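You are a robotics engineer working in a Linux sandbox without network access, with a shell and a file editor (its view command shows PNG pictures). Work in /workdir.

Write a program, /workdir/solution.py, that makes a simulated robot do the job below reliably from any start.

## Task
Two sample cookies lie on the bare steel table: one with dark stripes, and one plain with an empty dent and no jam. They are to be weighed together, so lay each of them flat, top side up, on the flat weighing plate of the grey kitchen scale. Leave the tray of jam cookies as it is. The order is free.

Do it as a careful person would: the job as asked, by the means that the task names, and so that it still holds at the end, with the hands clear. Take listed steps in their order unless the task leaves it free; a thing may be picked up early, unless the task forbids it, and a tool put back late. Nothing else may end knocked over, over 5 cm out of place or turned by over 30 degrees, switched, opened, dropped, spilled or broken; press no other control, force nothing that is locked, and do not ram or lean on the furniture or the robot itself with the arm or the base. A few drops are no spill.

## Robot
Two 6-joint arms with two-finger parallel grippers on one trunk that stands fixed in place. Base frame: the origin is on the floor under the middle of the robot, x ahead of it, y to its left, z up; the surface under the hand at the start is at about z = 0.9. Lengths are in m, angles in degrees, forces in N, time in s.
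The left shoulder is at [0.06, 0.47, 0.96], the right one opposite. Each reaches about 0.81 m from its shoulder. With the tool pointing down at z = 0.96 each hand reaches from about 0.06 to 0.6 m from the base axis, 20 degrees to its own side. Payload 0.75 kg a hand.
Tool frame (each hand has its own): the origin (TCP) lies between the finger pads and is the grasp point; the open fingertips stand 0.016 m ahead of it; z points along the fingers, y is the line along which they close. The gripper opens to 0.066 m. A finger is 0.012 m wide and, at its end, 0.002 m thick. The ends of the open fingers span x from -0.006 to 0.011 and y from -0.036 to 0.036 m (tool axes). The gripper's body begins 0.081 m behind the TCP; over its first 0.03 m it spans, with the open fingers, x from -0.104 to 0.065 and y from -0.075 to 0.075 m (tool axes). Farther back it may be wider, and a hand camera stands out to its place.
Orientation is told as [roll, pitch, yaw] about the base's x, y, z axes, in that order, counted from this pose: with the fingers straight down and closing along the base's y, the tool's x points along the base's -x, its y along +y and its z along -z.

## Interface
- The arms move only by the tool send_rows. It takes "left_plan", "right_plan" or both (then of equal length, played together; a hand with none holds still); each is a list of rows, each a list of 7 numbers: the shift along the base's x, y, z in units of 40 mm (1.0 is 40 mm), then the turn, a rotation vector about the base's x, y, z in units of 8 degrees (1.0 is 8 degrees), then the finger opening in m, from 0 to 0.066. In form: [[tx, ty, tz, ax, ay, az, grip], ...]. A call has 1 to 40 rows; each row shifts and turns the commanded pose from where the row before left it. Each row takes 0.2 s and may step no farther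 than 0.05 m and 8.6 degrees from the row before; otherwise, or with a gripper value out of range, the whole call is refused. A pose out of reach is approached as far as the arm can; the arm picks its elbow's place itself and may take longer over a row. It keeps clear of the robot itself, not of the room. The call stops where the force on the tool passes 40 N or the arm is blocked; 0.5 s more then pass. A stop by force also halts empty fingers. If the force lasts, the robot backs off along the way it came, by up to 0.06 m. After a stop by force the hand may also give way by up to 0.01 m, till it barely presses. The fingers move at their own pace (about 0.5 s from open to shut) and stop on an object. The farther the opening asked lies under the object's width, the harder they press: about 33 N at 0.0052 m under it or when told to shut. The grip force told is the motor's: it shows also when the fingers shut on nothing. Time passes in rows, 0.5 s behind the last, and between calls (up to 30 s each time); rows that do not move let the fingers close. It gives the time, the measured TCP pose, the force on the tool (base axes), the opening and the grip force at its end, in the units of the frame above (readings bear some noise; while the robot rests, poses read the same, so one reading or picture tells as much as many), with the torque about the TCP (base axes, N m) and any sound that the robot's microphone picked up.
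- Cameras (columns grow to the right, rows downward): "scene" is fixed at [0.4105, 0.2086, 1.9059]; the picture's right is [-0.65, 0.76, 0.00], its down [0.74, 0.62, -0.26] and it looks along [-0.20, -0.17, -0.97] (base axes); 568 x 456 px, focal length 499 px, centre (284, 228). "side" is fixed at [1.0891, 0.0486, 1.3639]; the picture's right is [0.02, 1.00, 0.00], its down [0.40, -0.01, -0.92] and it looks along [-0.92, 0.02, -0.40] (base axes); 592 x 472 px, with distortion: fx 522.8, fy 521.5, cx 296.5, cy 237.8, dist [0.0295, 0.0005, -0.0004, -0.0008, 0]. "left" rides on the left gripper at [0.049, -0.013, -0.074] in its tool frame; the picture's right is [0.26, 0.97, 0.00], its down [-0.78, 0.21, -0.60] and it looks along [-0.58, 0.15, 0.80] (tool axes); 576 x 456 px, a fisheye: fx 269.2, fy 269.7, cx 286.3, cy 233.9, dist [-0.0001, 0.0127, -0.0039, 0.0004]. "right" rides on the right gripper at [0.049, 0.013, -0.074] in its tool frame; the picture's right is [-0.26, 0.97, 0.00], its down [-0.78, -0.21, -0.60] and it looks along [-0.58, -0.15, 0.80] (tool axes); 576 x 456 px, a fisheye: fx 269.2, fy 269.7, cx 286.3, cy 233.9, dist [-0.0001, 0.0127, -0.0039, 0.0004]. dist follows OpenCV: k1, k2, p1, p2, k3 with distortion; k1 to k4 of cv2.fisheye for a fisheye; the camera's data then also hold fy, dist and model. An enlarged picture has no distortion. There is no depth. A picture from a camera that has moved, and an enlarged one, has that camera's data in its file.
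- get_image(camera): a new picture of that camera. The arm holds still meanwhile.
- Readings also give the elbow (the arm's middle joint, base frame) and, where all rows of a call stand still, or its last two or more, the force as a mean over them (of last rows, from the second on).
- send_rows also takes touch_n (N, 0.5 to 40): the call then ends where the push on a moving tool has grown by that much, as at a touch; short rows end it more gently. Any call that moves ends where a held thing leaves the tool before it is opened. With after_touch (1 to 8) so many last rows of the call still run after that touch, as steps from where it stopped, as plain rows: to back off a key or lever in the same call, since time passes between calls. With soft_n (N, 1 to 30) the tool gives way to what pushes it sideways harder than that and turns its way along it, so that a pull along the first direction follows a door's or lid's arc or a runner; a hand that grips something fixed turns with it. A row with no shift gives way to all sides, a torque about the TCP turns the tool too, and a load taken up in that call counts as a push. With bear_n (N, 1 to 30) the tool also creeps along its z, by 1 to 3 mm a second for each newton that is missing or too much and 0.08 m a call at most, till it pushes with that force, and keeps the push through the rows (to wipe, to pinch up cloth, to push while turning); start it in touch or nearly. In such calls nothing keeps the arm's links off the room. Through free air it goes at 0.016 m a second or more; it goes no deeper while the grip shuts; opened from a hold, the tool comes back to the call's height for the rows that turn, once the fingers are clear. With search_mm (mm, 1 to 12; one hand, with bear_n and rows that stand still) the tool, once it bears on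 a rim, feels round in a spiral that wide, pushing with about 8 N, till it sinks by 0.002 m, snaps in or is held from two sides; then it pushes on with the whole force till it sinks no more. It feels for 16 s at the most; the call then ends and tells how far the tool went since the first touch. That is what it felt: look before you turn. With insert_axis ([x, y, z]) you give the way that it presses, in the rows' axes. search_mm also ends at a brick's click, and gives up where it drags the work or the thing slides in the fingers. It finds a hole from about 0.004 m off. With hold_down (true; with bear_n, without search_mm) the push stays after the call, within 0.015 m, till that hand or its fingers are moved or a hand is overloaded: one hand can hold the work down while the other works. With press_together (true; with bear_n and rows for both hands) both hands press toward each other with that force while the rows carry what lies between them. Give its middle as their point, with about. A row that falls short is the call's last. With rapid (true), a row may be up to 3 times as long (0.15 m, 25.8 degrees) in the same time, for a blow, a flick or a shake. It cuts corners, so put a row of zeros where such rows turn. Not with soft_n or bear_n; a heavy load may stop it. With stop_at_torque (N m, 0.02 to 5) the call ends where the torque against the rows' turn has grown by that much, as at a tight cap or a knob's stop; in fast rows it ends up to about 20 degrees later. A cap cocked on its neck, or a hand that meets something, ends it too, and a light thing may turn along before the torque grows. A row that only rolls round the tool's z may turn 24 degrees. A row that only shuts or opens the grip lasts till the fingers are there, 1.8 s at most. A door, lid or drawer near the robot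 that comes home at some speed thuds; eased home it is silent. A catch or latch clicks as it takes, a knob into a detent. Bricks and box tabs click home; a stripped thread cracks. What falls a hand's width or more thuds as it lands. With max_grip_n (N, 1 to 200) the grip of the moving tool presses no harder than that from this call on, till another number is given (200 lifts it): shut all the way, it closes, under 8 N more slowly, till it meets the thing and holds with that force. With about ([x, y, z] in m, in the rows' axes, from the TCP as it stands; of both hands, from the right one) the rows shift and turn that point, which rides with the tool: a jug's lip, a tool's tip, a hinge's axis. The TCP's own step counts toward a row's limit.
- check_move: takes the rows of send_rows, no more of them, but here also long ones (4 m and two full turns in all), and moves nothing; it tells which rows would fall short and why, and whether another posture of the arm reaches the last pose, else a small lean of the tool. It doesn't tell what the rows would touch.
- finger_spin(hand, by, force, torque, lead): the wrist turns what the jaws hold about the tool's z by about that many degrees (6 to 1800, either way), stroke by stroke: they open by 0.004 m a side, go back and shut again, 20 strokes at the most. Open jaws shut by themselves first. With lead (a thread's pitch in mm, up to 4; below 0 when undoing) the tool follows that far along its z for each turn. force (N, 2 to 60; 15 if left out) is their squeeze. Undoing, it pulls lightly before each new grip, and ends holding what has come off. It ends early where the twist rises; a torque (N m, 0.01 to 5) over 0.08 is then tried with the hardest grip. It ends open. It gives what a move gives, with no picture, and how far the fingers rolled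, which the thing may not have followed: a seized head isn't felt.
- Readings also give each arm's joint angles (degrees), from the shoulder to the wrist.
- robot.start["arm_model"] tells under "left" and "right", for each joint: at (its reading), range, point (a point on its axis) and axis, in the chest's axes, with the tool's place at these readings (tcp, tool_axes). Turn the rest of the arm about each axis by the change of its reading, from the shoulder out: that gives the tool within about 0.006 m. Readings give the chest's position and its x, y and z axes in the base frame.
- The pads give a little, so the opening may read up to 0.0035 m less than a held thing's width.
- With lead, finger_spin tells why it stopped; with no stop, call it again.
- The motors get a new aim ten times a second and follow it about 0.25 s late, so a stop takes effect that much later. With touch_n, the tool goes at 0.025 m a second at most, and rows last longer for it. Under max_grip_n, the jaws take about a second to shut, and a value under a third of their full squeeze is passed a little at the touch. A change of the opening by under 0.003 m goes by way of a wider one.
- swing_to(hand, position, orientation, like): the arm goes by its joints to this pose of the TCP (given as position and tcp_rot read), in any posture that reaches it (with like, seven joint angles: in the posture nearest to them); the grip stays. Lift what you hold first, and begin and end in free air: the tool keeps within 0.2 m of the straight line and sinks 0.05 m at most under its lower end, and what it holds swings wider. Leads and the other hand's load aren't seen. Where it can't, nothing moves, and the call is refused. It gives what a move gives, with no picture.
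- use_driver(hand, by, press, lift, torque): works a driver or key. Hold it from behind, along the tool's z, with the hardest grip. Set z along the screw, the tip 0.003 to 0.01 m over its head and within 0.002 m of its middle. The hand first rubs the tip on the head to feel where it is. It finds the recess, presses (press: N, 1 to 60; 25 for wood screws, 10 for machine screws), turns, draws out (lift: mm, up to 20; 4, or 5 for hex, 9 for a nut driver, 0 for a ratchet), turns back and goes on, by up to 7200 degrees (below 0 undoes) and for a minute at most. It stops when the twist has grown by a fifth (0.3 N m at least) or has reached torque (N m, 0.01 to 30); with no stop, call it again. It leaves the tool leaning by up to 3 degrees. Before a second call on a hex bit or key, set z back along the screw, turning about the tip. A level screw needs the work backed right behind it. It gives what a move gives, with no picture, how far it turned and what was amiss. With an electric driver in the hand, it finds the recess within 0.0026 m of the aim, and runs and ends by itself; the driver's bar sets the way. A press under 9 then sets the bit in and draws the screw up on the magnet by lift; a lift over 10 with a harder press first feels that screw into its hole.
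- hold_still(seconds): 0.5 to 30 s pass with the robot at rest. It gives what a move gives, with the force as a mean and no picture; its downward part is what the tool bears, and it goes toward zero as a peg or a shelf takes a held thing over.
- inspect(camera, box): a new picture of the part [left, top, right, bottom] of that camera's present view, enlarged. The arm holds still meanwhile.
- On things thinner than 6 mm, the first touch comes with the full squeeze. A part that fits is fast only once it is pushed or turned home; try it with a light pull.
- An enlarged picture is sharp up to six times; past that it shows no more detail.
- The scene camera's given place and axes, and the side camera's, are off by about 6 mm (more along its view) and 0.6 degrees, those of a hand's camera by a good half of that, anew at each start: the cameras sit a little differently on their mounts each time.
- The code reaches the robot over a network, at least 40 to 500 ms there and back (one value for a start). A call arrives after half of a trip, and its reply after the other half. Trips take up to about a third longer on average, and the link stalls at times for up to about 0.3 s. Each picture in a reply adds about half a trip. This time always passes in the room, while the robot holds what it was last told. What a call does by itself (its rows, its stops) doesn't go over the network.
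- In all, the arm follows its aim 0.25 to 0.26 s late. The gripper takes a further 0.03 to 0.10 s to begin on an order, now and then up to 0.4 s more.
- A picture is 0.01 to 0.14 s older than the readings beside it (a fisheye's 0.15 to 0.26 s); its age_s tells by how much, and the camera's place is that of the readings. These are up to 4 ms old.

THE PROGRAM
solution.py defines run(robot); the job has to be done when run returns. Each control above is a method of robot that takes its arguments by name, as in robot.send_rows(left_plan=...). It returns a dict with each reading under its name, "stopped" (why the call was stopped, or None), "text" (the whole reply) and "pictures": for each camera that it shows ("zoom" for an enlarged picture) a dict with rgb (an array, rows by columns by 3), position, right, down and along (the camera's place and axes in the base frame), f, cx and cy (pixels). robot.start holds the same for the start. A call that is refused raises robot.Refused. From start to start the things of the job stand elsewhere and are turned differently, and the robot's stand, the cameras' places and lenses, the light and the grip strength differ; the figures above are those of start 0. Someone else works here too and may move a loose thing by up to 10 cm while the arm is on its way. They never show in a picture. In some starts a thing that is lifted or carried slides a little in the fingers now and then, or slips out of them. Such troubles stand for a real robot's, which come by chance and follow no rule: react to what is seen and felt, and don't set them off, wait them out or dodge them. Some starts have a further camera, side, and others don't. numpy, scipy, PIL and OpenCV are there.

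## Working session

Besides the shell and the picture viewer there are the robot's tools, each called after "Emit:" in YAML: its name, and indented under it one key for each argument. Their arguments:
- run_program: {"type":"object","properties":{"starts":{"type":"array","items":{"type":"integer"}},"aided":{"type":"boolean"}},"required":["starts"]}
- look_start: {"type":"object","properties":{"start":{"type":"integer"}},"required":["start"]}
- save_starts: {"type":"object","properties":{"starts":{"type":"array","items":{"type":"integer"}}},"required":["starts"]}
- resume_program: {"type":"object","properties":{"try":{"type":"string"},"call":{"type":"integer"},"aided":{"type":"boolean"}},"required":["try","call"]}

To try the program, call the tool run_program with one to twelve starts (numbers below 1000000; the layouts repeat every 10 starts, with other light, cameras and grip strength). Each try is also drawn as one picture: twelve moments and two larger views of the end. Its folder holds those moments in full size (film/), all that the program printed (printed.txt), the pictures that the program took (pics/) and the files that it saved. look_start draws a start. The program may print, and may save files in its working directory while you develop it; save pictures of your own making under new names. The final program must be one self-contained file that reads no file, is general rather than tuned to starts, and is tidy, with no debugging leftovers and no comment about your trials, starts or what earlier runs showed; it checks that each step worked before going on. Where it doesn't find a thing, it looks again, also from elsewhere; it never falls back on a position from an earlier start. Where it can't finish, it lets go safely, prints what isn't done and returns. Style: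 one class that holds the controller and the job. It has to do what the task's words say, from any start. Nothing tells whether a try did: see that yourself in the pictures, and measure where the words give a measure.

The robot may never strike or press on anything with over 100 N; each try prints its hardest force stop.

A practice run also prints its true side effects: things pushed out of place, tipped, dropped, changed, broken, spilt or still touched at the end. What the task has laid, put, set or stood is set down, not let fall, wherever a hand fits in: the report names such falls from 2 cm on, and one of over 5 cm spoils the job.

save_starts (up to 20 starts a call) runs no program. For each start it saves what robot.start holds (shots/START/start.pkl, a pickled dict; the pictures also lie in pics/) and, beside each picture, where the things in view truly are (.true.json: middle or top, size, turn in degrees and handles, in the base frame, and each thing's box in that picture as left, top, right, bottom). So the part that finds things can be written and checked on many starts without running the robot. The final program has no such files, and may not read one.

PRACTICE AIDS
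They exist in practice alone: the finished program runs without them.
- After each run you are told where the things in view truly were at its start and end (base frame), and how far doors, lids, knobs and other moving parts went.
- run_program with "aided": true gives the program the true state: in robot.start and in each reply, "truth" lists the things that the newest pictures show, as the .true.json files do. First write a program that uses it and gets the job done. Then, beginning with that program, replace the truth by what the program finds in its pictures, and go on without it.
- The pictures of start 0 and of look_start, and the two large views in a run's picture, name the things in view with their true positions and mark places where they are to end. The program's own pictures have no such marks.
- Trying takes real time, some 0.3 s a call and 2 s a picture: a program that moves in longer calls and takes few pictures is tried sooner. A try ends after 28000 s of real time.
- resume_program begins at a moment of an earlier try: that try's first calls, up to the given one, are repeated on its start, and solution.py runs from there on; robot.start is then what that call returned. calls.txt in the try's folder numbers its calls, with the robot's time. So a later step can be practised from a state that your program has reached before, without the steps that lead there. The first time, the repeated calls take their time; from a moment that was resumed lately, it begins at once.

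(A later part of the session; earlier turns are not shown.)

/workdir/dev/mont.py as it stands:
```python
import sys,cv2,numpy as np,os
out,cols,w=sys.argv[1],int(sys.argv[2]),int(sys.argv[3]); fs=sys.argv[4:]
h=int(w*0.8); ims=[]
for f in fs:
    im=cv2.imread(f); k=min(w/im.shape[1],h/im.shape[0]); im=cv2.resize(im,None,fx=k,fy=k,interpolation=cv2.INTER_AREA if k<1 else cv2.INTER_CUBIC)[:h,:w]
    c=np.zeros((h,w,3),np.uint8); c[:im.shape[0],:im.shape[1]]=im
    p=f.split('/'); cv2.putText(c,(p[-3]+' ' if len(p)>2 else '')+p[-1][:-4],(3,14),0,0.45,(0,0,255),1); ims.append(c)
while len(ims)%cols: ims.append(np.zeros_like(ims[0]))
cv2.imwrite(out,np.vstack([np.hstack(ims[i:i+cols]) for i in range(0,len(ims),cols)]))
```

```bash
cd /workdir; cat > dev/base2.py <<'E'
import numpy as np, cv2, pickle
from scipy.spatial.transform import Rotation as Ro
R0=np.diag([-1.,1,-1]); TIP=np.array([0.0025,0,0.016])
def att(head,lean,roll=0): return Ro.from_euler('yxz',[-lean,roll,head],degrees=True).as_matrix()@R0
SH={'left':np.array([0.06,0.47]),'right':np.array([0.06,-0.47])}
class B:
    def __init__(s,robot):
        s.r=robot; s.truth={}; s.upd(robot.start); s.f=open('moves.txt','w'); s.log=[]
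        s.cmd={h:s.pose(h) for h in SH}; s.grip={h:0.066 for h in SH}
    def upd(s,o):
        if 'left_position' in o: s.last=o
        t=o.get('truth')
        if t:
            if isinstance(t,dict): t=t['things']
            for x in t: s.truth[x['name']]=x
        return o
    def pose(s,h):
        R=Ro.from_euler('xyz',s.last[h+'_tcp_rot'],degrees=True).as_matrix()@R0
        return np.array(s.last[h+'_position'])+R@TIP,R
    def move(s,h,p=None,R=None,g=None,step=0.03,hold=0,**kw):
        p0,Ra=s.cmd[h]; p=p0 if p is None else np.array(p,float); R=Ra if R is None else R
        if g is not None: s.grip[h]=g
        dp=(p-R@TIP)-(p0-Ra@TIP); dr=Ro.from_matrix(R@Ra.T).as_rotvec(degrees=True)
        n=max(1,int(np.ceil(np.linalg.norm(dp)/step)),int(np.ceil(np.linalg.norm(dr)/8)))
        o=s.upd(s.r.send_rows(**{h+'_plan':[[*map(float,dp/n/0.04),*map(float,dr/n/8),s.grip[h]]]*n+[[0,0,0,0,0,0,s.grip[h]]]*hold},**kw))
        s.cmd[h]=(p,R) if not o['stopped'] else s.pose(h)
        print(f"t={o['time']:.1f}",h,'cmd',p.round(4),'err',((s.pose(h)[0]-p)*1000).round(1),o[h+'_tcp_rot'],'F',o[h+'_ft_force'],'w',s.grip[h],o[h+'_width'],o[h+'_gripper_force'],o['text'].split('chest axes')[1].split('\n')[1:],file=s.f,flush=True)
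        return o
    def touch(s,h,xy,R,z):
        s.move(h,[*xy,z+0.028],R); s.move(h,[*xy,z+0.004],step=0.01)
        for i in range(14):
            z0=s.pose(h)[0][2]; s.move(h,s.cmd[h][0]-[0,0,0.0025])
            if z0-s.pose(h)[0][2]<0.001: break
        return s.pose(h)
    def shot(s,tag,cam,box=None):
        o=s.upd(s.r.get_image(camera=cam) if box is None else s.r.inspect(camera=cam,box=box))
        s.log.append(dict(tag=tag,pic=list(o['pictures'].values())[0],truth=o.get('truth'),read={k:v for k,v in s.last.items() if k not in('pictures','truth','text')}))
def trial(b,h,n,lean,op,gn,lat,droll=0,dz=-0.005):
    c=np.array(b.truth[n]['centre'])[:2]
    d=c-SH[h]; d/=np.linalg.norm(d); head=np.degrees(np.arctan2(d[1],d[0])); side=np.array([-d[1],d[0]])
    c=c+lat*side; p=c-0.042*d
    b.move(h,[*(c-0.02*d),0.99],att(head,lean),0.055); b.move(h,[*(c-0.02*d),0.945],g=op)
    b.shot('hover_'+h,h); b.shot('hoverz_'+h,h,[190,90,390,250])
    ends=[b.touch(h,p,att(head,lean,r),0.9+0.0043+0.006*np.sin(np.radians(lean))) for r in (7,-7)]
    low=[e[0][2]-0.034*abs(e[1][2,1]) for e in ends]
    roll=-np.degrees((low[0]-low[1])/0.068); z=np.mean(low)
    bias=np.degrees(np.mean([e[1][2,1] for e in ends]))
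    R=att(head,lean,roll-bias+droll)
    z2=b.touch(h,p,R,z)[0][2]
    b.move(h,[*p,z2+dz])
    b.move(h,[*(c+0.002*d),z2+dz],step=0.006); z3=b.pose(h)[0][2]; w0=b.last[h+'_width']
    b.move(h,g=0,hold=4,max_grip_n=gn); w1=b.last[h+'_width']; z4=b.pose(h)[0][2]
    b.move(h,[*c,z2+0.045],step=0.01); w2=b.last[h+'_width']
    b.shot('held_'+h,h); t=b.truth[n]; off=np.array(t['centre'])-b.pose(h)[0]
    b.move(h,[*(c+0.04*side),z2+0.045],step=0.02); b.move(h,[*(c-0.04*side),z2+0.045],step=0.02);b.move(h,[*(c-0.015*d),z2+0.045],step=0.02)
    b.upd(b.r.hold_still(seconds=8)); w3=b.last[h+'_width']; gf=b.last[h+'_gripper_force']
    b.shot('held2_'+h,h); t2=b.truth[n]
    z5=b.touch(h,c-0.015*d,R,z4)[0][2]; w4=b.last[h+'_width']
    b.move(h,g=0.066,hold=2); w5=b.last[h+'_width']; g5=b.last[h+'_gripper_force']
    b.move(h,b.cmd[h][0]+[*(-0.02*d),0.06],step=0.01)
    b.shot('after_'+h,h); t3=b.truth[n]
    print(f"{h[0]} L{lean} op{op} F{gn} dr{droll}| roll {roll:.1f} z {(z-.9)*1e3:.1f} {(z2-.9)*1e3:.1f} {(z3-.9)*1e3:.1f} {(z4-.9)*1e3:.1f} {(z5-.9)*1e3:.1f}| w",*[round(w*1e3,1) for w in(w0,w1,w2,w3,w4,w5)],f"g {gf} {g5}| off {off[:2]@d*1e3:.0f} {off[:2]@side*1e3:.0f} {off[2]*1e3:.0f} tilt {t['tilt']} {t2['tilt']} z{t2['centre'][2]} yaw {t['yaw']-head:.0f} end z{t3['centre'][2]}",file=b.res,flush=True)
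    return -off[:2]@side if t['centre'][2]>0.92 else lat
def series(robot,T):
    b=B(robot); b.res=open('res.txt','w')
    for h,n in (('right','plain test cookie'),('left','striped cookie')):
        lat=0
        for a in T: lat=trial(b,h,n,*a[:3],lat,*a[3:])
    pickle.dump(b.log,open('log.pkl','wb'))
E
cat dev/base2.py > solution.py; cat >> solution.py <<'E'
def run(robot):
    series(robot,[(20,0.066,20),(20,0.063,10),(20,0.063,25),(20,0.060,15),(30,0.063,15),(10,0.063,15),(40,0.063,15)])
E
```

```text
(no output)
```

Emit:
run_program:
  starts: [1,2]
  aided: true

```text
start 1: the program ran to its end; ended at 735 s after 577 calls; force stops 3, the hardest at 40 N; side effects: none; picture: runs/008_start1/film.png
truly, at the start (base frame, m): striped cookie middle [0.424, 0.185, 0.91], turned 165.0 degrees; kitchen scale pan top [0.408, 0.0, 0.918], turned -90.0 degrees; plain test cookie middle [0.384, -0.227, 0.91], turned -58.0 degrees; kitchen scale tare button middle [0.304, -0.055, 0.919], slid to -0.0 (shut 0.0, open 0.002); kitchen scale middle [0.39, 0.0, 0.909], turned -90.0 degrees; jam cookie middle [0.598, -0.159, 0.913], turned -45.0 degrees; jam cookie middle [0.608, -0.059, 0.913], turned -63.0 degrees; jam cookie middle [0.61, -0.267, 0.913], turned 56.0 degrees; jam cookie middle [0.604, 0.048, 0.913], turned -115.0 degrees; jam cookie middle [0.608, 0.159, 0.913], turned 128.0 degrees; jam cookie middle [0.705, -0.14, 0.913], turned 58.0 degrees; jam cookie middle [0.61, 0.245, 0.912], turned 18.0 degrees; jam cookie middle [0.714, -0.057, 0.913], turned 158.0 degrees; jam cookie middle [0.717, -0.263, 0.913], turned -165.0 degrees
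truly, at the end (base frame, m): striped cookie middle [0.508, 0.149, 0.91], turned -158.0 degrees; kitchen scale pan top [0.408, 0.0, 0.918], turned -90.0 degrees; plain test cookie middle [0.384, -0.175, 0.91], turned -59.0 degrees; jam cookie middle [0.608, 0.159, 0.913], turned 128.0 degrees; jam cookie middle [0.61, 0.245, 0.912], turned 18.0 degrees; kitchen scale tare button middle [0.304, -0.055, 0.919], slid to -0.0 (shut 0.0, open 0.002); kitchen scale middle [0.39, 0.0, 0.909], turned -90.0 degrees; jam cookie middle [0.604, 0.048, 0.913], turned -115.0 degrees; jam cookie middle [0.598, -0.159, 0.913], turned -45.0 degrees; jam cookie middle [0.61, -0.267, 0.913], turned 56.0 degrees; jam cookie middle [0.706, 0.153, 0.913], turned 180.0 degrees; jam cookie middle [0.716, 0.251, 0.913], turned -85.0 degrees; jam cookie middle [0.608, -0.059, 0.913], turned -63.0 degrees; jam cookie middle [0.71, 0.044, 0.913], turned -5.0 degrees; jam cookie middle [0.705, -0.14, 0.913], turned 58.0 degrees; jam cookie middle [0.714, -0.057, 0.913], turned 158.0 degrees
truly, parts that move: kitchen scale tare button slides from 0 (shut) to 2 (open) mm: -0 at the start, -0 to -0 on the way, -0 at the end

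start 2: the program ran to its end; ended at 819 s after 598 calls; force stops 6, the hardest at 40 N; side effects: none; picture: runs/008_start2/film.png
truly, at the start (base frame, m): striped cookie middle [0.395, 0.268, 0.91], turned 98.0 degrees; kitchen scale pan top [0.458, 0.05, 0.918], turned -90.0 degrees; plain test cookie middle [0.437, -0.243, 0.91], turned 120.0 degrees; kitchen scale tare button middle [0.354, -0.005, 0.919], slid to -0.0 (shut 0.0, open 0.002); kitchen scale middle [0.44, 0.05, 0.909], turned -90.0 degrees; jam cookie middle [0.658, 0.209, 0.913], turned 128.0 degrees; jam cookie middle [0.654, 0.098, 0.913], turned -115.0 degrees; jam cookie middle [0.66, 0.295, 0.912], turned 18.0 degrees; jam cookie middle [0.648, -0.109, 0.913], turned -45.0 degrees; jam cookie middle [0.658, -0.009, 0.913], turned -63.0 degrees; jam cookie middle [0.66, -0.217, 0.913], turned 56.0 degrees
truly, at the end (base frame, m): striped cookie middle [0.467, 0.201, 0.91], turned 109.0 degrees; kitchen scale pan top [0.458, 0.05, 0.918], turned -90.0 degrees; plain test cookie middle [0.589, -0.156, 0.91], turned 74.0 degrees; jam cookie middle [0.683, -0.223, 0.913], turned 58.0 degrees; jam cookie middle [0.667, -0.116, 0.913], turned -43.0 degrees; kitchen scale middle [0.44, 0.05, 0.909], turned -90.0 degrees; jam cookie middle [0.674, -0.015, 0.913], turned -62.0 degrees; jam cookie middle [0.666, 0.203, 0.913], turned 130.0 degrees; kitchen scale tare button middle [0.354, -0.005, 0.919], slid to -0.0 (shut 0.0, open 0.002); jam cookie middle [0.665, 0.288, 0.912], turned 19.0 degrees; jam cookie middle [0.789, -0.215, 0.913], turned -163.0 degrees; jam cookie middle [0.774, -0.093, 0.913], turned 59.0 degrees; jam cookie middle [0.666, 0.092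, 0.913], turned -113.0 degrees; jam cookie middle [0.779, -0.009, 0.913], turned 160.0 degrees; jam cookie middle [0.764, 0.2, 0.913], turned -179.0 degrees; jam cookie middle [0.771, 0.298, 0.913], turned -84.0 degrees
truly, parts that move: kitchen scale tare button slides from 0 (shut) to 2 (open) mm: -0 at the start, -0 to -0 on the way, -0 at the end
```

```bash
cd /workdir; cat runs/008_start*/res.txt
```

```text
r L20 op0.066 F20 dr0| roll 0.3 z 4.4 5.4 5.3 5.4 5.4| w 66.4 63.1 63.1 63.0 63.0 65.4 g 17.2 0.1| off 14 -1 5 tilt 2 2 z0.951 yaw -92 end z0.91
r L20 op0.063 F10 dr0| roll 0.0 z 4.1 5.5 5.7 5.6 5.6| w 62.9 61.8 61.7 61.7 61.4 65.5 g 10.4 0.1| off 16 -0 3 tilt 2 2 z0.949 yaw -88 end z0.91
r L20 op0.063 F25 dr0| roll -0.0 z 4.1 5.4 5.4 5.4 5.4| w 63.2 58.3 58.3 57.8 57.8 65.5 g 25.6 0.0| off 21 -0 5 tilt 3 2 z0.951 yaw -86 end z0.91
r L20 op0.06 F15 dr0| roll 0.1 z 4.0 5.4 5.6 5.8 5.2| w 60.1 59.0 58.9 58.9 58.8 65.1 g 14.8 0.0| off 21 -1 4 tilt 2 2 z0.948 yaw -85 end z0.91
r L30 op0.063 F15 dr0| roll -0.8 z 5.6 6.9 7.5 6.8 22.1| w 62.8 0.1 0.1 0.1 0.1 66.0 g 20.6 0.1| off 14 1 -42 tilt 0 0 z0.91 yaw -89 end z0.91
r L10 op0.063 F15 dr0| roll 0.6 z 2.6 3.8 4.1 4.1 4.0| w 63.3 61.8 61.8 61.7 61.7 65.4 g 14.8 0.0| off 17 -2 5 tilt 2 2 z0.945 yaw -91 end z0.91
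r L40 op0.063 F15 dr0| roll -1.0 z 6.9 8.5 8.7 8.3 25.4| w 62.8 0.3 0.3 0.3 0.1 65.8 g 0.0 0.1| off 9 2 -44 tilt 0 0 z0.91 yaw -94 end z0.91
l L20 op0.066 F20 dr0| roll 7.0 z 6.8 7.1 7.1 7.8 11.7| w 66.1 58.4 25.0 0.0 0.0 66.0 g 16.3 0.0| off 22 11 -15 tilt 0 0 z0.91 yaw 212 end z0.91
l L20 op0.063 F10 dr0| roll -0.1 z 7.9 12.4 6.3 6.2 5.8| w 62.9 58.1 58.1 58.1 58.0 66.0 g 8.1 0.2| off 18 2 3 tilt 3 3 z0.945 yaw -136 end z0.91
l L20 op0.063 F25 dr0| roll -0.5 z 2.7 5.7 3.8 3.8 4.0| w 63.1 60.5 60.5 60.4 60.4 65.9 g 25.2 0.0| off 15 2 6 tilt 3 3 z0.941 yaw -134 end z0.91
l L20 op0.06 F15 dr0| roll 2.9 z 4.4 4.1 4.0 3.8 3.3| w 60.1 0.1 0.1 0.1 0.1 65.4 g 8.7 0.1| off 30 2 -41 tilt 0 0 z0.91 yaw -138 end z0.91
l L30 op0.063 F15 dr0| roll -0.8 z 4.6 5.7 5.8 6.0 5.4| w 62.7 60.3 60.1 60.3 60.3 65.7 g 15.0 0.0| off 16 4 5 tilt 2 2 z0.943 yaw -133 end z0.91
l L10 op0.063 F15 dr0| roll 1.1 z 5.3 5.4 2.1 2.0 2.0| w 63.0 62.1 62.1 62.0 61.8 65.9 g 14.9 0.0| off 13 2 8 tilt 3 2 z0.943 yaw -136 end z0.91
l L40 op0.063 F15 dr0| roll -1.1 z 6.1 7.3 7.3 6.6 6.7| w 63.2 0.1 0.1 0.1 0.1 65.9 g 20.6 0.0| off 43 10 -24 tilt 0 0 z0.91 yaw -121 end z0.91
r L20 op0.066 F20 dr0| roll 0.4 z 0.5 0.7 1.2 0.6 0.7| w 66.2 62.4 62.4 62.3 62.3 65.9 g 17.9 0.1| off 15 4 10 tilt 3 3 z0.95 yaw 93 end z0.91
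r L20 op0.063 F10 dr0| roll -9.2 z 6.4 6.4 6.3 6.8 1.8| w 63.4 60.6 44.8 0.0 0.0 65.2 g 13.2 0.0| off 19 -1 -5 tilt 0 0 z0.91 yaw 99 end z0.91
r L20 op0.063 F25 dr0| roll 0.7 z 0.5 0.7 0.9 0.8 0.5| w 62.6 0.2 0.2 0.2 0.2 65.8 g 20.5 0.0| off 23 2 -37 tilt 0 0 z0.91 yaw 78 end z0.91
r L20 op0.06 F15 dr0| roll -9.3 z 6.3 6.3 6.6 3.9 1.8| w 60.1 0.2 0.2 0.2 0.2 65.7 g 9.1 0.1| off 43 3 -23 tilt 0 0 z0.91 yaw 105 end z0.91
r L30 op0.063 F15 dr0| roll -8.7 z 6.6 7.0 6.9 4.9 2.3| w 62.6 0.7 0.7 0.7 0.6 65.4 g 0.0 0.0| off 46 6 -22 tilt 0 0 z0.91 yaw 90 end z0.91
r L10 op0.063 F15 dr0| roll 0.4 z 0.4 1.1 1.2 1.2 18.3| w 64.5 64.0 46.8 0.0 0.0 65.5 g 5.9 0.1| off 8 5 -23 tilt 0 0 z0.91 yaw 84 end z0.91
r L40 op0.063 F15 dr0| roll 1.0 z 1.4 1.2 2.5 3.5 1.6| w 63.6 43.3 7.7 0.0 0.0 65.7 g 20.3 0.0| off 37 -1 6 tilt 0 0 z0.91 yaw 43 end z0.91
l L20 op0.066 F20 dr0| roll -0.4 z 4.9 6.4 6.6 6.4 6.6| w 66.0 59.5 59.4 59.4 59.4 65.4 g 17.5 0.0| off 18 2 4 tilt 1 1 z0.949 yaw 129 end z0.91
l L20 op0.063 F10 dr0| roll -0.4 z 4.8 6.2 6.1 6.3 6.4| w 62.8 62.0 61.9 61.6 61.5 65.2 g 10.3 0.0| off 15 3 3 tilt 2 2 z0.947 yaw 130 end z0.91
l L20 op0.063 F25 dr0| roll -0.5 z 4.8 6.3 6.2 5.4 20.2| w 63.0 0.1 0.1 0.1 0.1 65.8 g 18.7 0.1| off 18 -0 -41 tilt 0 0 z0.91 yaw 133 end z0.91
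l L20 op0.06 F15 dr0| roll -0.1 z 4.6 6.3 6.6 6.5 6.4| w 59.8 54.3 54.3 54.4 54.4 65.0 g 15.1 0.2| off 24 1 4 tilt 1 2 z0.947 yaw 133 end z0.91
l L30 op0.063 F15 dr0| roll -0.1 z 7.4 8.7 9.3 8.9 20.1| w 63.1 30.9 0.0 0.0 0.0 66.1 g 4.4 0.0| off 18 -4 -40 tilt 0 0 z0.91 yaw 121 end z0.91
l L10 op0.063 F15 dr0| roll -5.7 z 5.7 14.0 10.7 12.3 3.9| w 63.2 59.1 33.4 0.0 0.0 63.9 g 20.3 0.1| off 24 0 -11 tilt 0 0 z0.91 yaw 139 end z0.91
l L40 op0.063 F15 dr0| roll 0.1 z 9.0 11.2 11.4 9.9 27.7| w 63.2 0.0 0.0 0.0 0.0 65.8 g 18.4 0.0| off 12 -2 -47 tilt 0 0 z0.91 yaw 139 end z0.91
```

```bash
cd /workdir; sed -n 36,72p runs/008_start2/moves.txt | cut -c1-150 | sed 's/right cmd//'; grep -h stopped runs/008_start*/moves.txt | cut -c1-190; ls runs/008_start2/pics/*.png | grep -v 000_ > dev/l2.txt; ls runs/008_start1/pics/*.png | grep -v 000_ > dev/l1.txt; python3 dev/mont.py dev/a.png 4 440 $(sed -n '1p;2p;3p;13p;23p;58p' dev/l1.txt) $(sed -n '3p;13p;38p;43p;48p;53p' dev/l2.txt)
```

```text
t=55.2  [ 0.4241 -0.2507  0.9286] err [-1.5 -4.1  4. ] [0.4, -19.5, 31.4] F [6.5, 3.4, 3.6] w 0 0.0623 17.7 []
t=56.6  [ 0.4241 -0.2507  0.9046] err [-2.2 -3.5  6.8] [0.4, -20.2, 31.3] F [2.4, 0.7, 7.3] w 0 0.0623 18.1 []
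t=57.7  [ 0.4241 -0.2507  0.9021] err [-1.5 -3.   6.5] [0.4, -20.1, 31.3] F [0.6, -0.3, 5.8] w 0 0.0623 17.6 []
t=58.7  [ 0.4241 -0.2507  0.8996] err [-1.3 -2.7  7.2] [0.4, -20.3, 31.3] F [2.7, -0.2, 6.6] w 0 0.0623 17.8 []
t=59.7  [ 0.4241 -0.2507  0.8971] err [-1.2 -2.6  7.1] [0.4, -20.3, 31.3] F [2.3, 0.9, 6.9] w 0 0.0623 17.8 []
t=60.7  [ 0.4241 -0.2507  0.8946] err [-0.8 -2.6  7.1] [0.4, -20.2, 31.3] F [2.8, 0.3, 6.3] w 0 0.0623 17.8 []
t=61.7  [ 0.4241 -0.2507  0.8921] err [-0.7 -2.4  8.6] [0.3, -20.3, 31.3] F [1.9, -0.2, 9.3] w 0 0.0623 17.8 []
t=64.0  [ 0.4241 -0.2507  0.8921] err [-0.8 -2.9  8.4] [0.0, -20.2, 31.5] F [-2.5, -2.4, -2.0] w 0.066 0.0659 0.1 []
t=66.2  [ 0.407  -0.2611  0.9521] err [ -4.2  -3.5 -10.4] [0.3, -18.3, 31.5] F [1.1, -0.1, -9.0] w 0.066 0.0659 0.1 []
t=67.9  [ 0.4198 -0.2566  0.99  ] err [-4.1 -3.6 -8.6] [1.0, -18.5, 31.3] F [-4.9, -1.2, -6.5] w 0.055 0.0552 0.0 []
t=69.1  [ 0.4198 -0.2566  0.945 ] err [-0.9 -2.5  7.4] [1.1, -20.2, 31.3] F [1.2, 2.6, 6.7] w 0.063 0.0633 0.1 []
t=71.2  [ 0.401  -0.2679  0.9344] err [-0.6 -0.4 -6. ] [8.1, -18.4, 29.0] F [13.0, 8.2, 0.9] w 0.063 0.0633 0.0 []
t=72.6  [ 0.401  -0.2679  0.9104] err [-2.2 -2.   6.5] [8.3, -20.0, 28.6] F [4.5, 1.0, 5.9] w 0.063 0.0633 0.0 []
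t=73.6  [ 0.401  -0.2679  0.9079] err [-1.9 -1.6  8.6] [8.3, -20.2, 28.6] F [1.7, 0.8, 7.4] w 0.063 0.0633 0.0 []
t=74.8  [ 0.401  -0.2679  0.9344] err [ -5.5  -3.4 -10.7] [-5.7, -18.0, 33.2] F [0.3, -0.6, -10.4] w 0.063 0.0633 0.0 []
t=76.2  [ 0.401  -0.2679  0.9104] err [-2.  -2.3  8.2] [-6.5, -20.1, 33.9] F [1.5, 0.7, 7.1] w 0.063 0.0633 0.1 []
t=77.2  [ 0.401  -0.2679  0.9079] err [-1.7 -2.6  8.9] [-6.5, -20.2, 33.8] F [1.5, 0.7, 7.1] w 0.063 0.0633 0.0 []
t=78.3  [ 0.401  -0.2679  0.9054] err [-1.5 -2.5  8. ] [-6.5, -20.2, 33.8] F [1.3, 0.8, 7.5] w 0.063 0.0633 0.0 []
t=79.3  [ 0.401  -0.2679  0.9029] err [-1.3 -2.2  7.9] [-6.5, -20.2, 33.8] F [1.8, 0.4, 6.9] w 0.063 0.0633 0.1 []
t=80.3  [ 0.401  -0.2679  0.9004] err [-1.3 -1.9  7.6] [-6.5, -20.2, 33.8] F [0.6, 1.6, 7.5] w 0.063 0.0633 0.0 []
t=81.3  [ 0.401  -0.2679  0.8979] err [-1.9 -2.5  7.6] [-6.5, -20.1, 33.7] F [1.6, 0.3, 7.1] w 0.063 0.0633 0.0 []
t=82.3  [ 0.401  -0.2679  0.8954] err [-1.3 -2.3  9.2] [-6.5, -20.2, 33.8] F [0.9, 0.3, 11.3] w 0.063 0.0632 0.0 []
t=83.7  [ 0.401  -0.2679  0.9344] err [-2.5 -6.9 -9.7] [-9.6, -17.8, 34.9] F [0.5, -1.1, -10.0] w 0.063 0.0633 0.0 []
t=85.1  [ 0.401  -0.2679  0.9104] err [ 1.7 -2.6  7.8] [-9.8, -19.9, 34.9] F [2.9, 1.2, 7.5] w 0.063 0.0633 0.0 []
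t=86.1  [ 0.401  -0.2679  0.9079] err [ 1.5 -3.1  7.8] [-9.8, -20.0, 34.8] F [2.2, -0.4, 6.8] w 0.063 0.0633 0.1 []
t=87.1  [ 0.401  -0.2679  0.9054] err [ 0.7 -2.4  8.1] [-9.8, -20.0, 34.8] F [2.6, -0.3, 7.6] w 0.063 0.0633 0.0 []
t=88.1  [ 0.401  -0.2679  0.9029] err [-0.3 -2.   7.9] [-9.8, -19.9, 34.8] F [1.8, 0.5, 7.0] w 0.063 0.0633 0.1 []
t=89.1  [ 0.401  -0.2679  0.9004] err [-0.4 -1.5  8.2] [-9.8, -19.9, 34.8] F [0.6, 0.7, 8.0] w 0.063 0.0633 0.0 []
t=90.2  [ 0.401  -0.2679  0.8979] err [-0.2 -1.3  8.6] [-9.8, -20.0, 34.9] F [0.7, -0.3, 11.3] w 0.063 0.0632 0.0 []
t=91.2  [ 0.401  -0.2679  0.8954] err [-0.  -1.1 11.1] [-9.9, -20.1, 35.1] F [1.2, 0.2, 17.3] w 0.063 0.0629 0.1 []
t=92.2  [ 0.401  -0.2679  0.9014] err [-0.2 -1.1  5. ] [-9.9, -20.1, 35.1] F [-1.6, -2.1, 0.7] w 0.063 0.0629 0.0 []
t=94.6  [ 0.4386 -0.2452  0.9014] err [-6.  -2.8  4.9] [-9.8, -19.5, 35.3] F [-11.4, -7.7, -0.2] w 0.063 0.0634 0.2 []
t=96.6  [ 0.4386 -0.2452  0.9014] err [-4.7 -3.6  5.4] [-9.6, -19.6, 35.0] F [-10.7, -6.6, -0.3] w 0 0.0606 9.9 []
t=98.2  [ 0.4369 -0.2462  0.9514] err [ -3.2  -2.5 -36.3] [-9.5, -18.5, 35.1] F [4.2, 3.0, 5.5] w 0 0.0448 0.1 ['stopped in row 4 (right hand
t=100.2  [ 0.4162 -0.212   0.9514] err [ -3.7  -4.4 -13.8] [-9.9, -16.8, 34.9] F [-0.7, -3.4, -8.4] w 0 0.0141 0.1 []
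t=101.8  [ 0.4576 -0.2804  0.9514] err [ -1.9  -0.6 -11.2] [-9.6, -16.8, 35.1] F [14.0, 9.1, 0.6] w 0 0.0 13.5 []
t=103.2  [ 0.4241 -0.254   0.9514] err [  1.9  -1.2 -10.9] [-9.6, -17.3, 35.0] F [13.0, 8.4, -2.6] w 0 0.0 12.9 []
t=243.6 right cmd [ 0.3871 -0.2181  0.9019] err [-30.9 -22.4   5.5] [-1.3, -29.9, 39.3] F [6.3, 4.5, 4.2] w 0.063 0.0628 0.1 ['stops so far: 1, the hardest at 40 N', 'stopped in row 4 (right
t=345.1 right cmd [ 0.3983 -0.2062  0.9035] err [-29.4 -21.    5.2] [-1.9, -40.8, 39.1] F [6.8, 4.3, 3.9] w 0.063 0.0628 0.1 ['stops so far: 2, the hardest at 40 N', 'stopped in row 4 (right
t=402.4 left cmd [0.424  0.185  0.9521] err [ -3.3   3.1 -27.1] [7.6, -18.1, -41.1] F [4.7, -3.0, 6.0] w 0 0.025 0.0 ['stops so far: 2, the hardest at 40 N', 'stopped in row 6 (left hand): t
t=539.5 left cmd [0.4525 0.1792 0.8991] err [-25.   16.8   5. ] [3.3, -20.2, -38.7] F [10.3, -7.7, 7.1] w 0.06 0.0601 0.3 ['stops so far: 3, the hardest at 40 N', 'stopped in row 6 (left han
t=98.2 right cmd [ 0.4369 -0.2462  0.9514] err [ -3.2  -2.5 -36.3] [-9.5, -18.5, 35.1] F [4.2, 3.0, 5.5] w 0 0.0448 0.1 ['stopped in row 4 (right hand): the held thing left the tool; the com
t=153.7 right cmd [ 0.4646 -0.2402  0.8957] err [-21.5 -13.2   5.3] [0.7, -20.4, 28.9] F [3.3, 2.5, 0.6] w 0.063 0.0626 0.1 ['stops so far: 1, the hardest at 40 N', 'stopped in row 7 (right 
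t=333.9 right cmd [ 0.537  -0.1545  0.9461] err [ 19.1 -36.5 -13. ] [0.5, -8.9, 29.6] F [4.6, 1.4, 0.7] w 0 0.0117 0.0 ['stops so far: 1, the hardest at 40 N', 'stopped in row 1 (right hand)
t=397.9 right cmd [ 0.5599 -0.1762  0.9462] err [ -3.3   0.6 -41.8] [2.0, -39.4, 29.6] F [4.2, 1.9, 5.6] w 0 0.0077 1.8 ['stops so far: 1, the hardest at 40 N', 'stopped in row 3 (right hand
t=458.3 left cmd [0.3967 0.267  0.9014] err [-16.9   9.7   5.2] [-0.2, -19.9, -32.3] F [9.8, -5.3, 6.4] w 0.066 0.066 0.0 ['stops so far: 2, the hardest at 40 N', 'stopped in row 8 (left han
t=573.2 left cmd [0.4004 0.2648 0.9013] err [-28.5  16.1   4.9] [-0.4, -20.3, -31.2] F [8.6, -4.9, 5.9] w 0.063 0.063 0.0 ['stops so far: 3, the hardest at 40 N', 'stopped in row 5 (left han
t=627.3 left cmd [0.4133 0.2448 0.9013] err [-19.7  11.6   5.3] [-0.1, -20.0, -33.0] F [8.2, -6.6, 3.8] w 0.06 0.0598 0.1 ['stops so far: 4, the hardest at 40 N', 'stopped in row 7 (left han
t=684.0 left cmd [0.4209 0.2397 0.9037] err [-21.4  14.4   5.5] [0.2, -30.6, -32.9] F [10.2, -6.0, 4.8] w 0.063 0.0631 0.0 ['stops so far: 5, the hardest at 40 N', 'stopped in row 6 (left ha
t=686.1 left cmd [0.3996 0.2541 0.9093] err [-0.3  0.6 -0.4] [0.3, -30.6, -32.6] F [0.6, -2.6, 0.5] w 0 0.0309 0.0 ['stops so far: 5, the hardest at 40 N', 'stopped in row 3 (left hand): the
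t=736.1 left cmd [0.4322 0.2268 0.959 ] err [  0.8   0.1 -38.1] [-5.7, -9.0, -31.9] F [7.8, -4.9, 4.3] w 0 0.0334 0.1 ['stops so far: 5, the hardest at 40 N', 'stopped in row 4 (left hand): 
t=791.1 left cmd [0.4599 0.2117 0.9062] err [-30.4  18.8   5.3] [0.2, -40.6, -32.9] F [6.3, -5.8, 1.8] w 0.063 0.0632 0.1 ['stops so far: 6, the hardest at 40 N', 'stopped in row 5 (left han
```

View /workdir/dev/a.png

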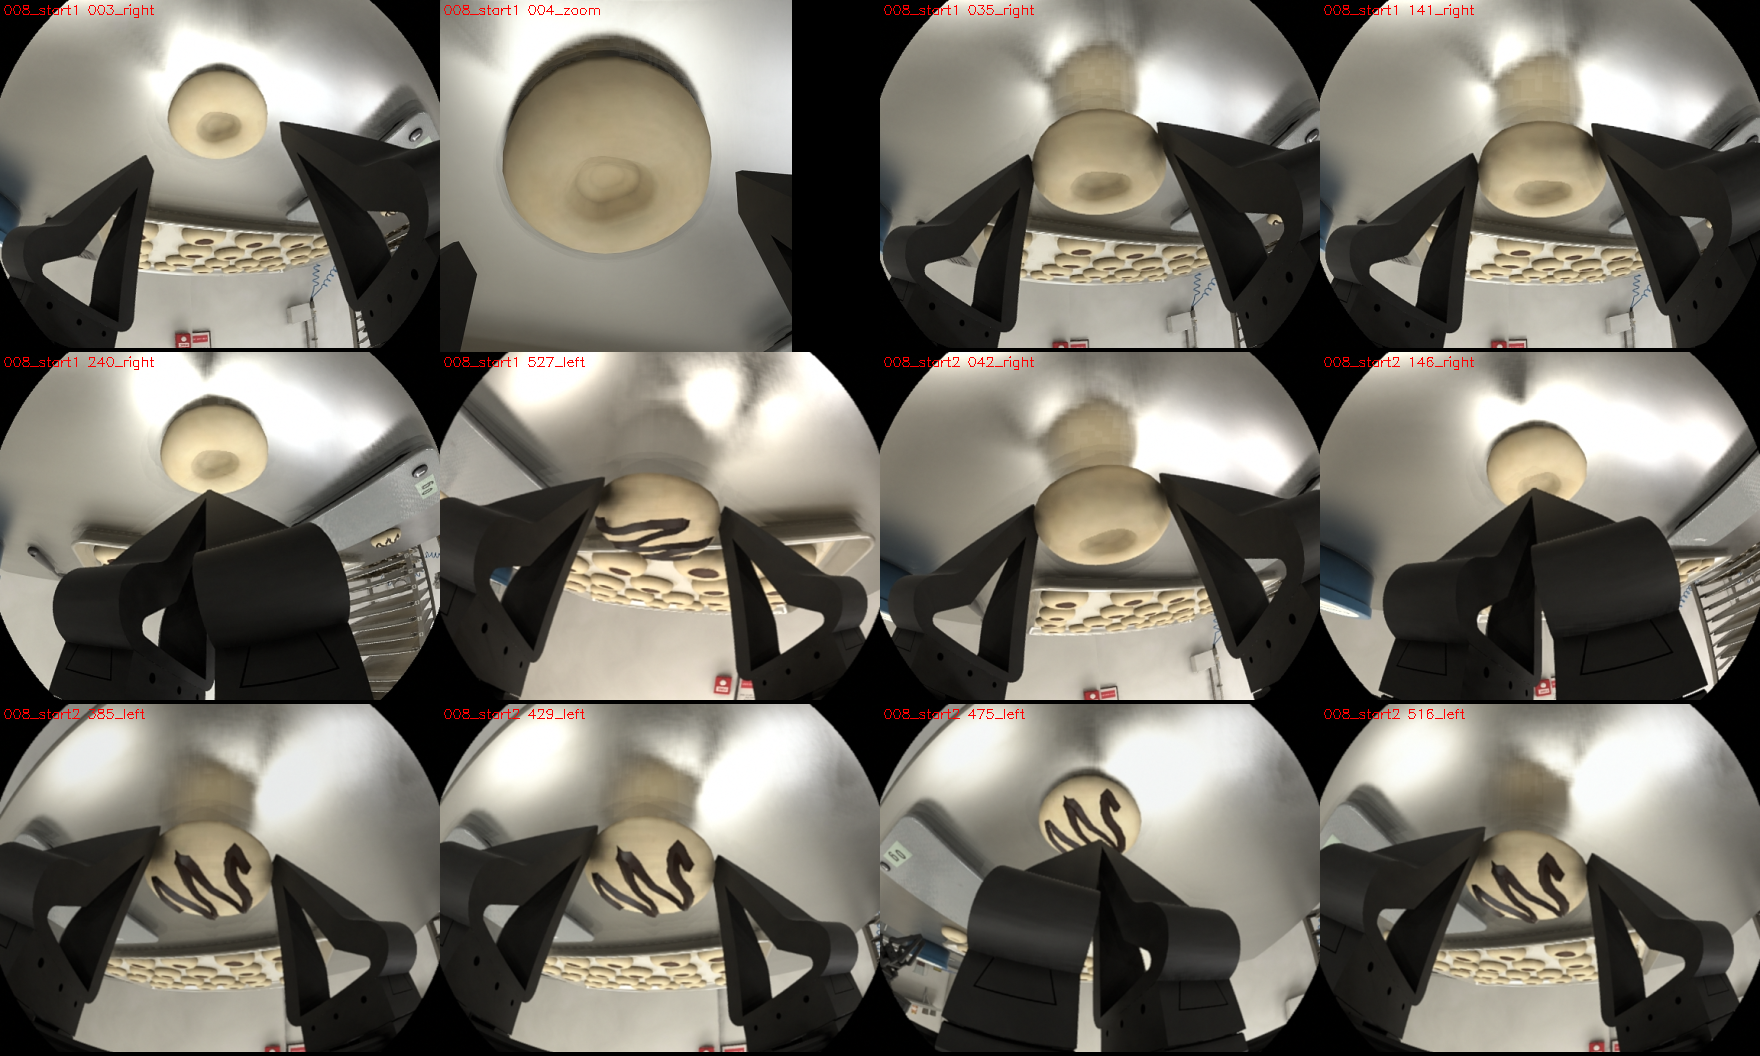

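```bash
cd /workdir; python3 - <<'E'
import re
s=open('dev/base2.py').read()
a=s.index("    def touch("); b=s.index("    def shot(")
s=s[:a]+'''    def touch(s,h,xy,R,z):
        s.move(h,[*xy,z+0.036],R); s.move(h,[*xy,z+0.004],step=0.01)
        Z=[s.pose(h)[0][2]]; f0=s.last[h+'_ft_force'][2]
        for i in range(18):
            s.move(h,s.cmd[h][0]-[0,0,0.002]); Z.append(s.pose(h)[0][2])
            if Z[-2]-Z[-1]<0.0008 and (s.last[h+'_ft_force'][2]>f0+6 or (i>1 and Z[-3]-Z[-1]<0.001)): break
        return s.pose(h)
    def zoom(s,tag,p,half=45,cam='side'):
        c=s.r.start['pictures'][cam]
        d=np.array(p)-c['position']; z=d@c['along']
        u=c['cx']+c['f']*(d@c['right'])/z; v=c['cy']+c['f']*(d@c['down'])/z
        s.shot(tag,cam,[int(max(0,u-half)),int(max(0,v-half*.8)),int(min(c['rgb'].shape[1],u+half)),int(min(c['rgb'].shape[0],v+half*.8))])
'''+s[b:]
open('dev/base2.py','w').write(s)
E
cat dev/base2.py > solution.py; cat >> solution.py <<'E'
def run(robot):
    b=B(robot); h='right'; p=np.array([0.40,-0.33])
    b.move(h,[*p,1.0],att(15,15))
    for r in (0,7,-7,0,-12,-9,-6,-3,0,3,6,9,12):
        if len(b.log)<16:
            b.move(h,[*p,0.95],att(15,15,r)); b.move(h,[*p,0.915],step=0.01); b.zoom('air',[*p,0.94]); b.shot('air',h)
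        q,R=b.touch(h,p,att(15,15,r),0.906)
        if len(b.log)<16: b.zoom('touch',[*p,0.93]); b.shot('touch',h)
        print(r,round(np.degrees(R[2,1]),1),round((q[2]-.9)*1e3,1),b.last[h+'_ft_force'],b.last[h+'_ft_torque'])
    pickle.dump(b.log,open('log.pkl','wb'))
E
```

```text
(no output)
```

Emit:
run_program:
  starts: [1]
  aided: true

```text
start 1: the program ran to its end; ended at 137 s after 146 calls; force stops 0; side effects: none; picture: runs/009_start1/film.png
truly, at the start (base frame, m): striped cookie middle [0.424, 0.185, 0.91], turned 165.0 degrees; kitchen scale pan top [0.408, 0.0, 0.918], turned -90.0 degrees; plain test cookie middle [0.384, -0.227, 0.91], turned -58.0 degrees; kitchen scale tare button middle [0.304, -0.055, 0.919], slid to -0.0 (shut 0.0, open 0.002); kitchen scale middle [0.39, 0.0, 0.909], turned -90.0 degrees; jam cookie middle [0.598, -0.159, 0.913], turned -45.0 degrees; jam cookie middle [0.608, -0.059, 0.913], turned -63.0 degrees; jam cookie middle [0.61, -0.267, 0.913], turned 56.0 degrees; jam cookie middle [0.604, 0.048, 0.913], turned -115.0 degrees; jam cookie middle [0.608, 0.159, 0.913], turned 128.0 degrees; jam cookie middle [0.705, -0.14, 0.913], turned 58.0 degrees; jam cookie middle [0.61, 0.245, 0.912], turned 18.0 degrees; jam cookie middle [0.714, -0.057, 0.913], turned 158.0 degrees; jam cookie middle [0.717, -0.263, 0.913], turned -165.0 degrees
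truly, at the end (base frame, m): striped cookie middle [0.424, 0.185, 0.91], turned 165.0 degrees; kitchen scale pan top [0.408, 0.0, 0.918], turned -90.0 degrees; plain test cookie middle [0.384, -0.227, 0.91], turned -58.0 degrees; jam cookie middle [0.61, -0.267, 0.913], turned 56.0 degrees; jam cookie middle [0.598, -0.159, 0.913], turned -45.0 degrees; kitchen scale tare button middle [0.304, -0.055, 0.919], slid to -0.0 (shut 0.0, open 0.002); kitchen scale middle [0.39, 0.0, 0.909], turned -90.0 degrees; jam cookie middle [0.717, -0.263, 0.913], turned -165.0 degrees; jam cookie middle [0.608, -0.059, 0.913], turned -63.0 degrees; jam cookie middle [0.705, -0.14, 0.913], turned 58.0 degrees; cookie tin middle [0.66, -0.6, 0.935], turned -90.0 degrees; jam cookie middle [0.608, 0.159, 0.913], turned 128.0 degrees; jam cookie middle [0.604, 0.048, 0.913], turned -115.0 degrees; jam cookie middle [0.61, 0.245, 0.912], turned 18.0 degrees; jam cookie middle [0.714, -0.057, 0.913], turned 158.0 degrees; jam cookie middle [0.814, -0.264, 0.913], turned 104.0 degrees
truly, parts that move: kitchen scale tare button slides from 0 (shut) to 2 (open) mm: -0 at the start, -0 to -0 on the way, -0 at the end
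0 1.1 3.4 [2.3, 0.1, 17.5] [0.26, 0.82, 0.17]
7 7.8 7.0 [2.1, -0.7, 14.0] [-0.55, 0.55, -0.1]
-7 -6.1 6.3 [3.3, 0.8, 13.6] [0.1, 0.68, 0.01]
0 0.9 3.6 [-0.4, -1.1, 13.1] [0.09, 0.68, 0.13]
-12 -11.0 8.6 [-1.2, 0.3, 14.2] [0.0, 0.66, -0.03]
-9 -8.0 7.3 [-0.2, 1.2, 18.6] [0.19, 0.83, 0.08]
-6 -5.2 6.2 [4.5, 1.5, 14.5] [0.11, 0.65, 0.06]
-3 -2.0 4.8 [-2.2, -1.3, 15.0] [0.09, 0.7, 0.07]
0 0.8 3.5 [1.1, -2.0, 17.9] [0.26, 0.84, 0.24]
3 3.8 3.7 [0.4, -0.5, 15.0] [-0.63, 0.56, -0.18]
6 6.8 6.2 [1.5, 0.3, 18.0] [-0.79, 0.56, -0.09]
9 9.7 8.3 [3.0, -0.3, 15.3] [-0.68, 0.59, -0.05]
12 12.8 11.0 [1.2, 0.4, 16.0] [-0.63, 0.56, 0.01]
```

```bash
cd /workdir; python3 dev/mont.py dev/a.png 4 400 runs/009_start1/pics/*zoom.png
```

```text
(no output)
```

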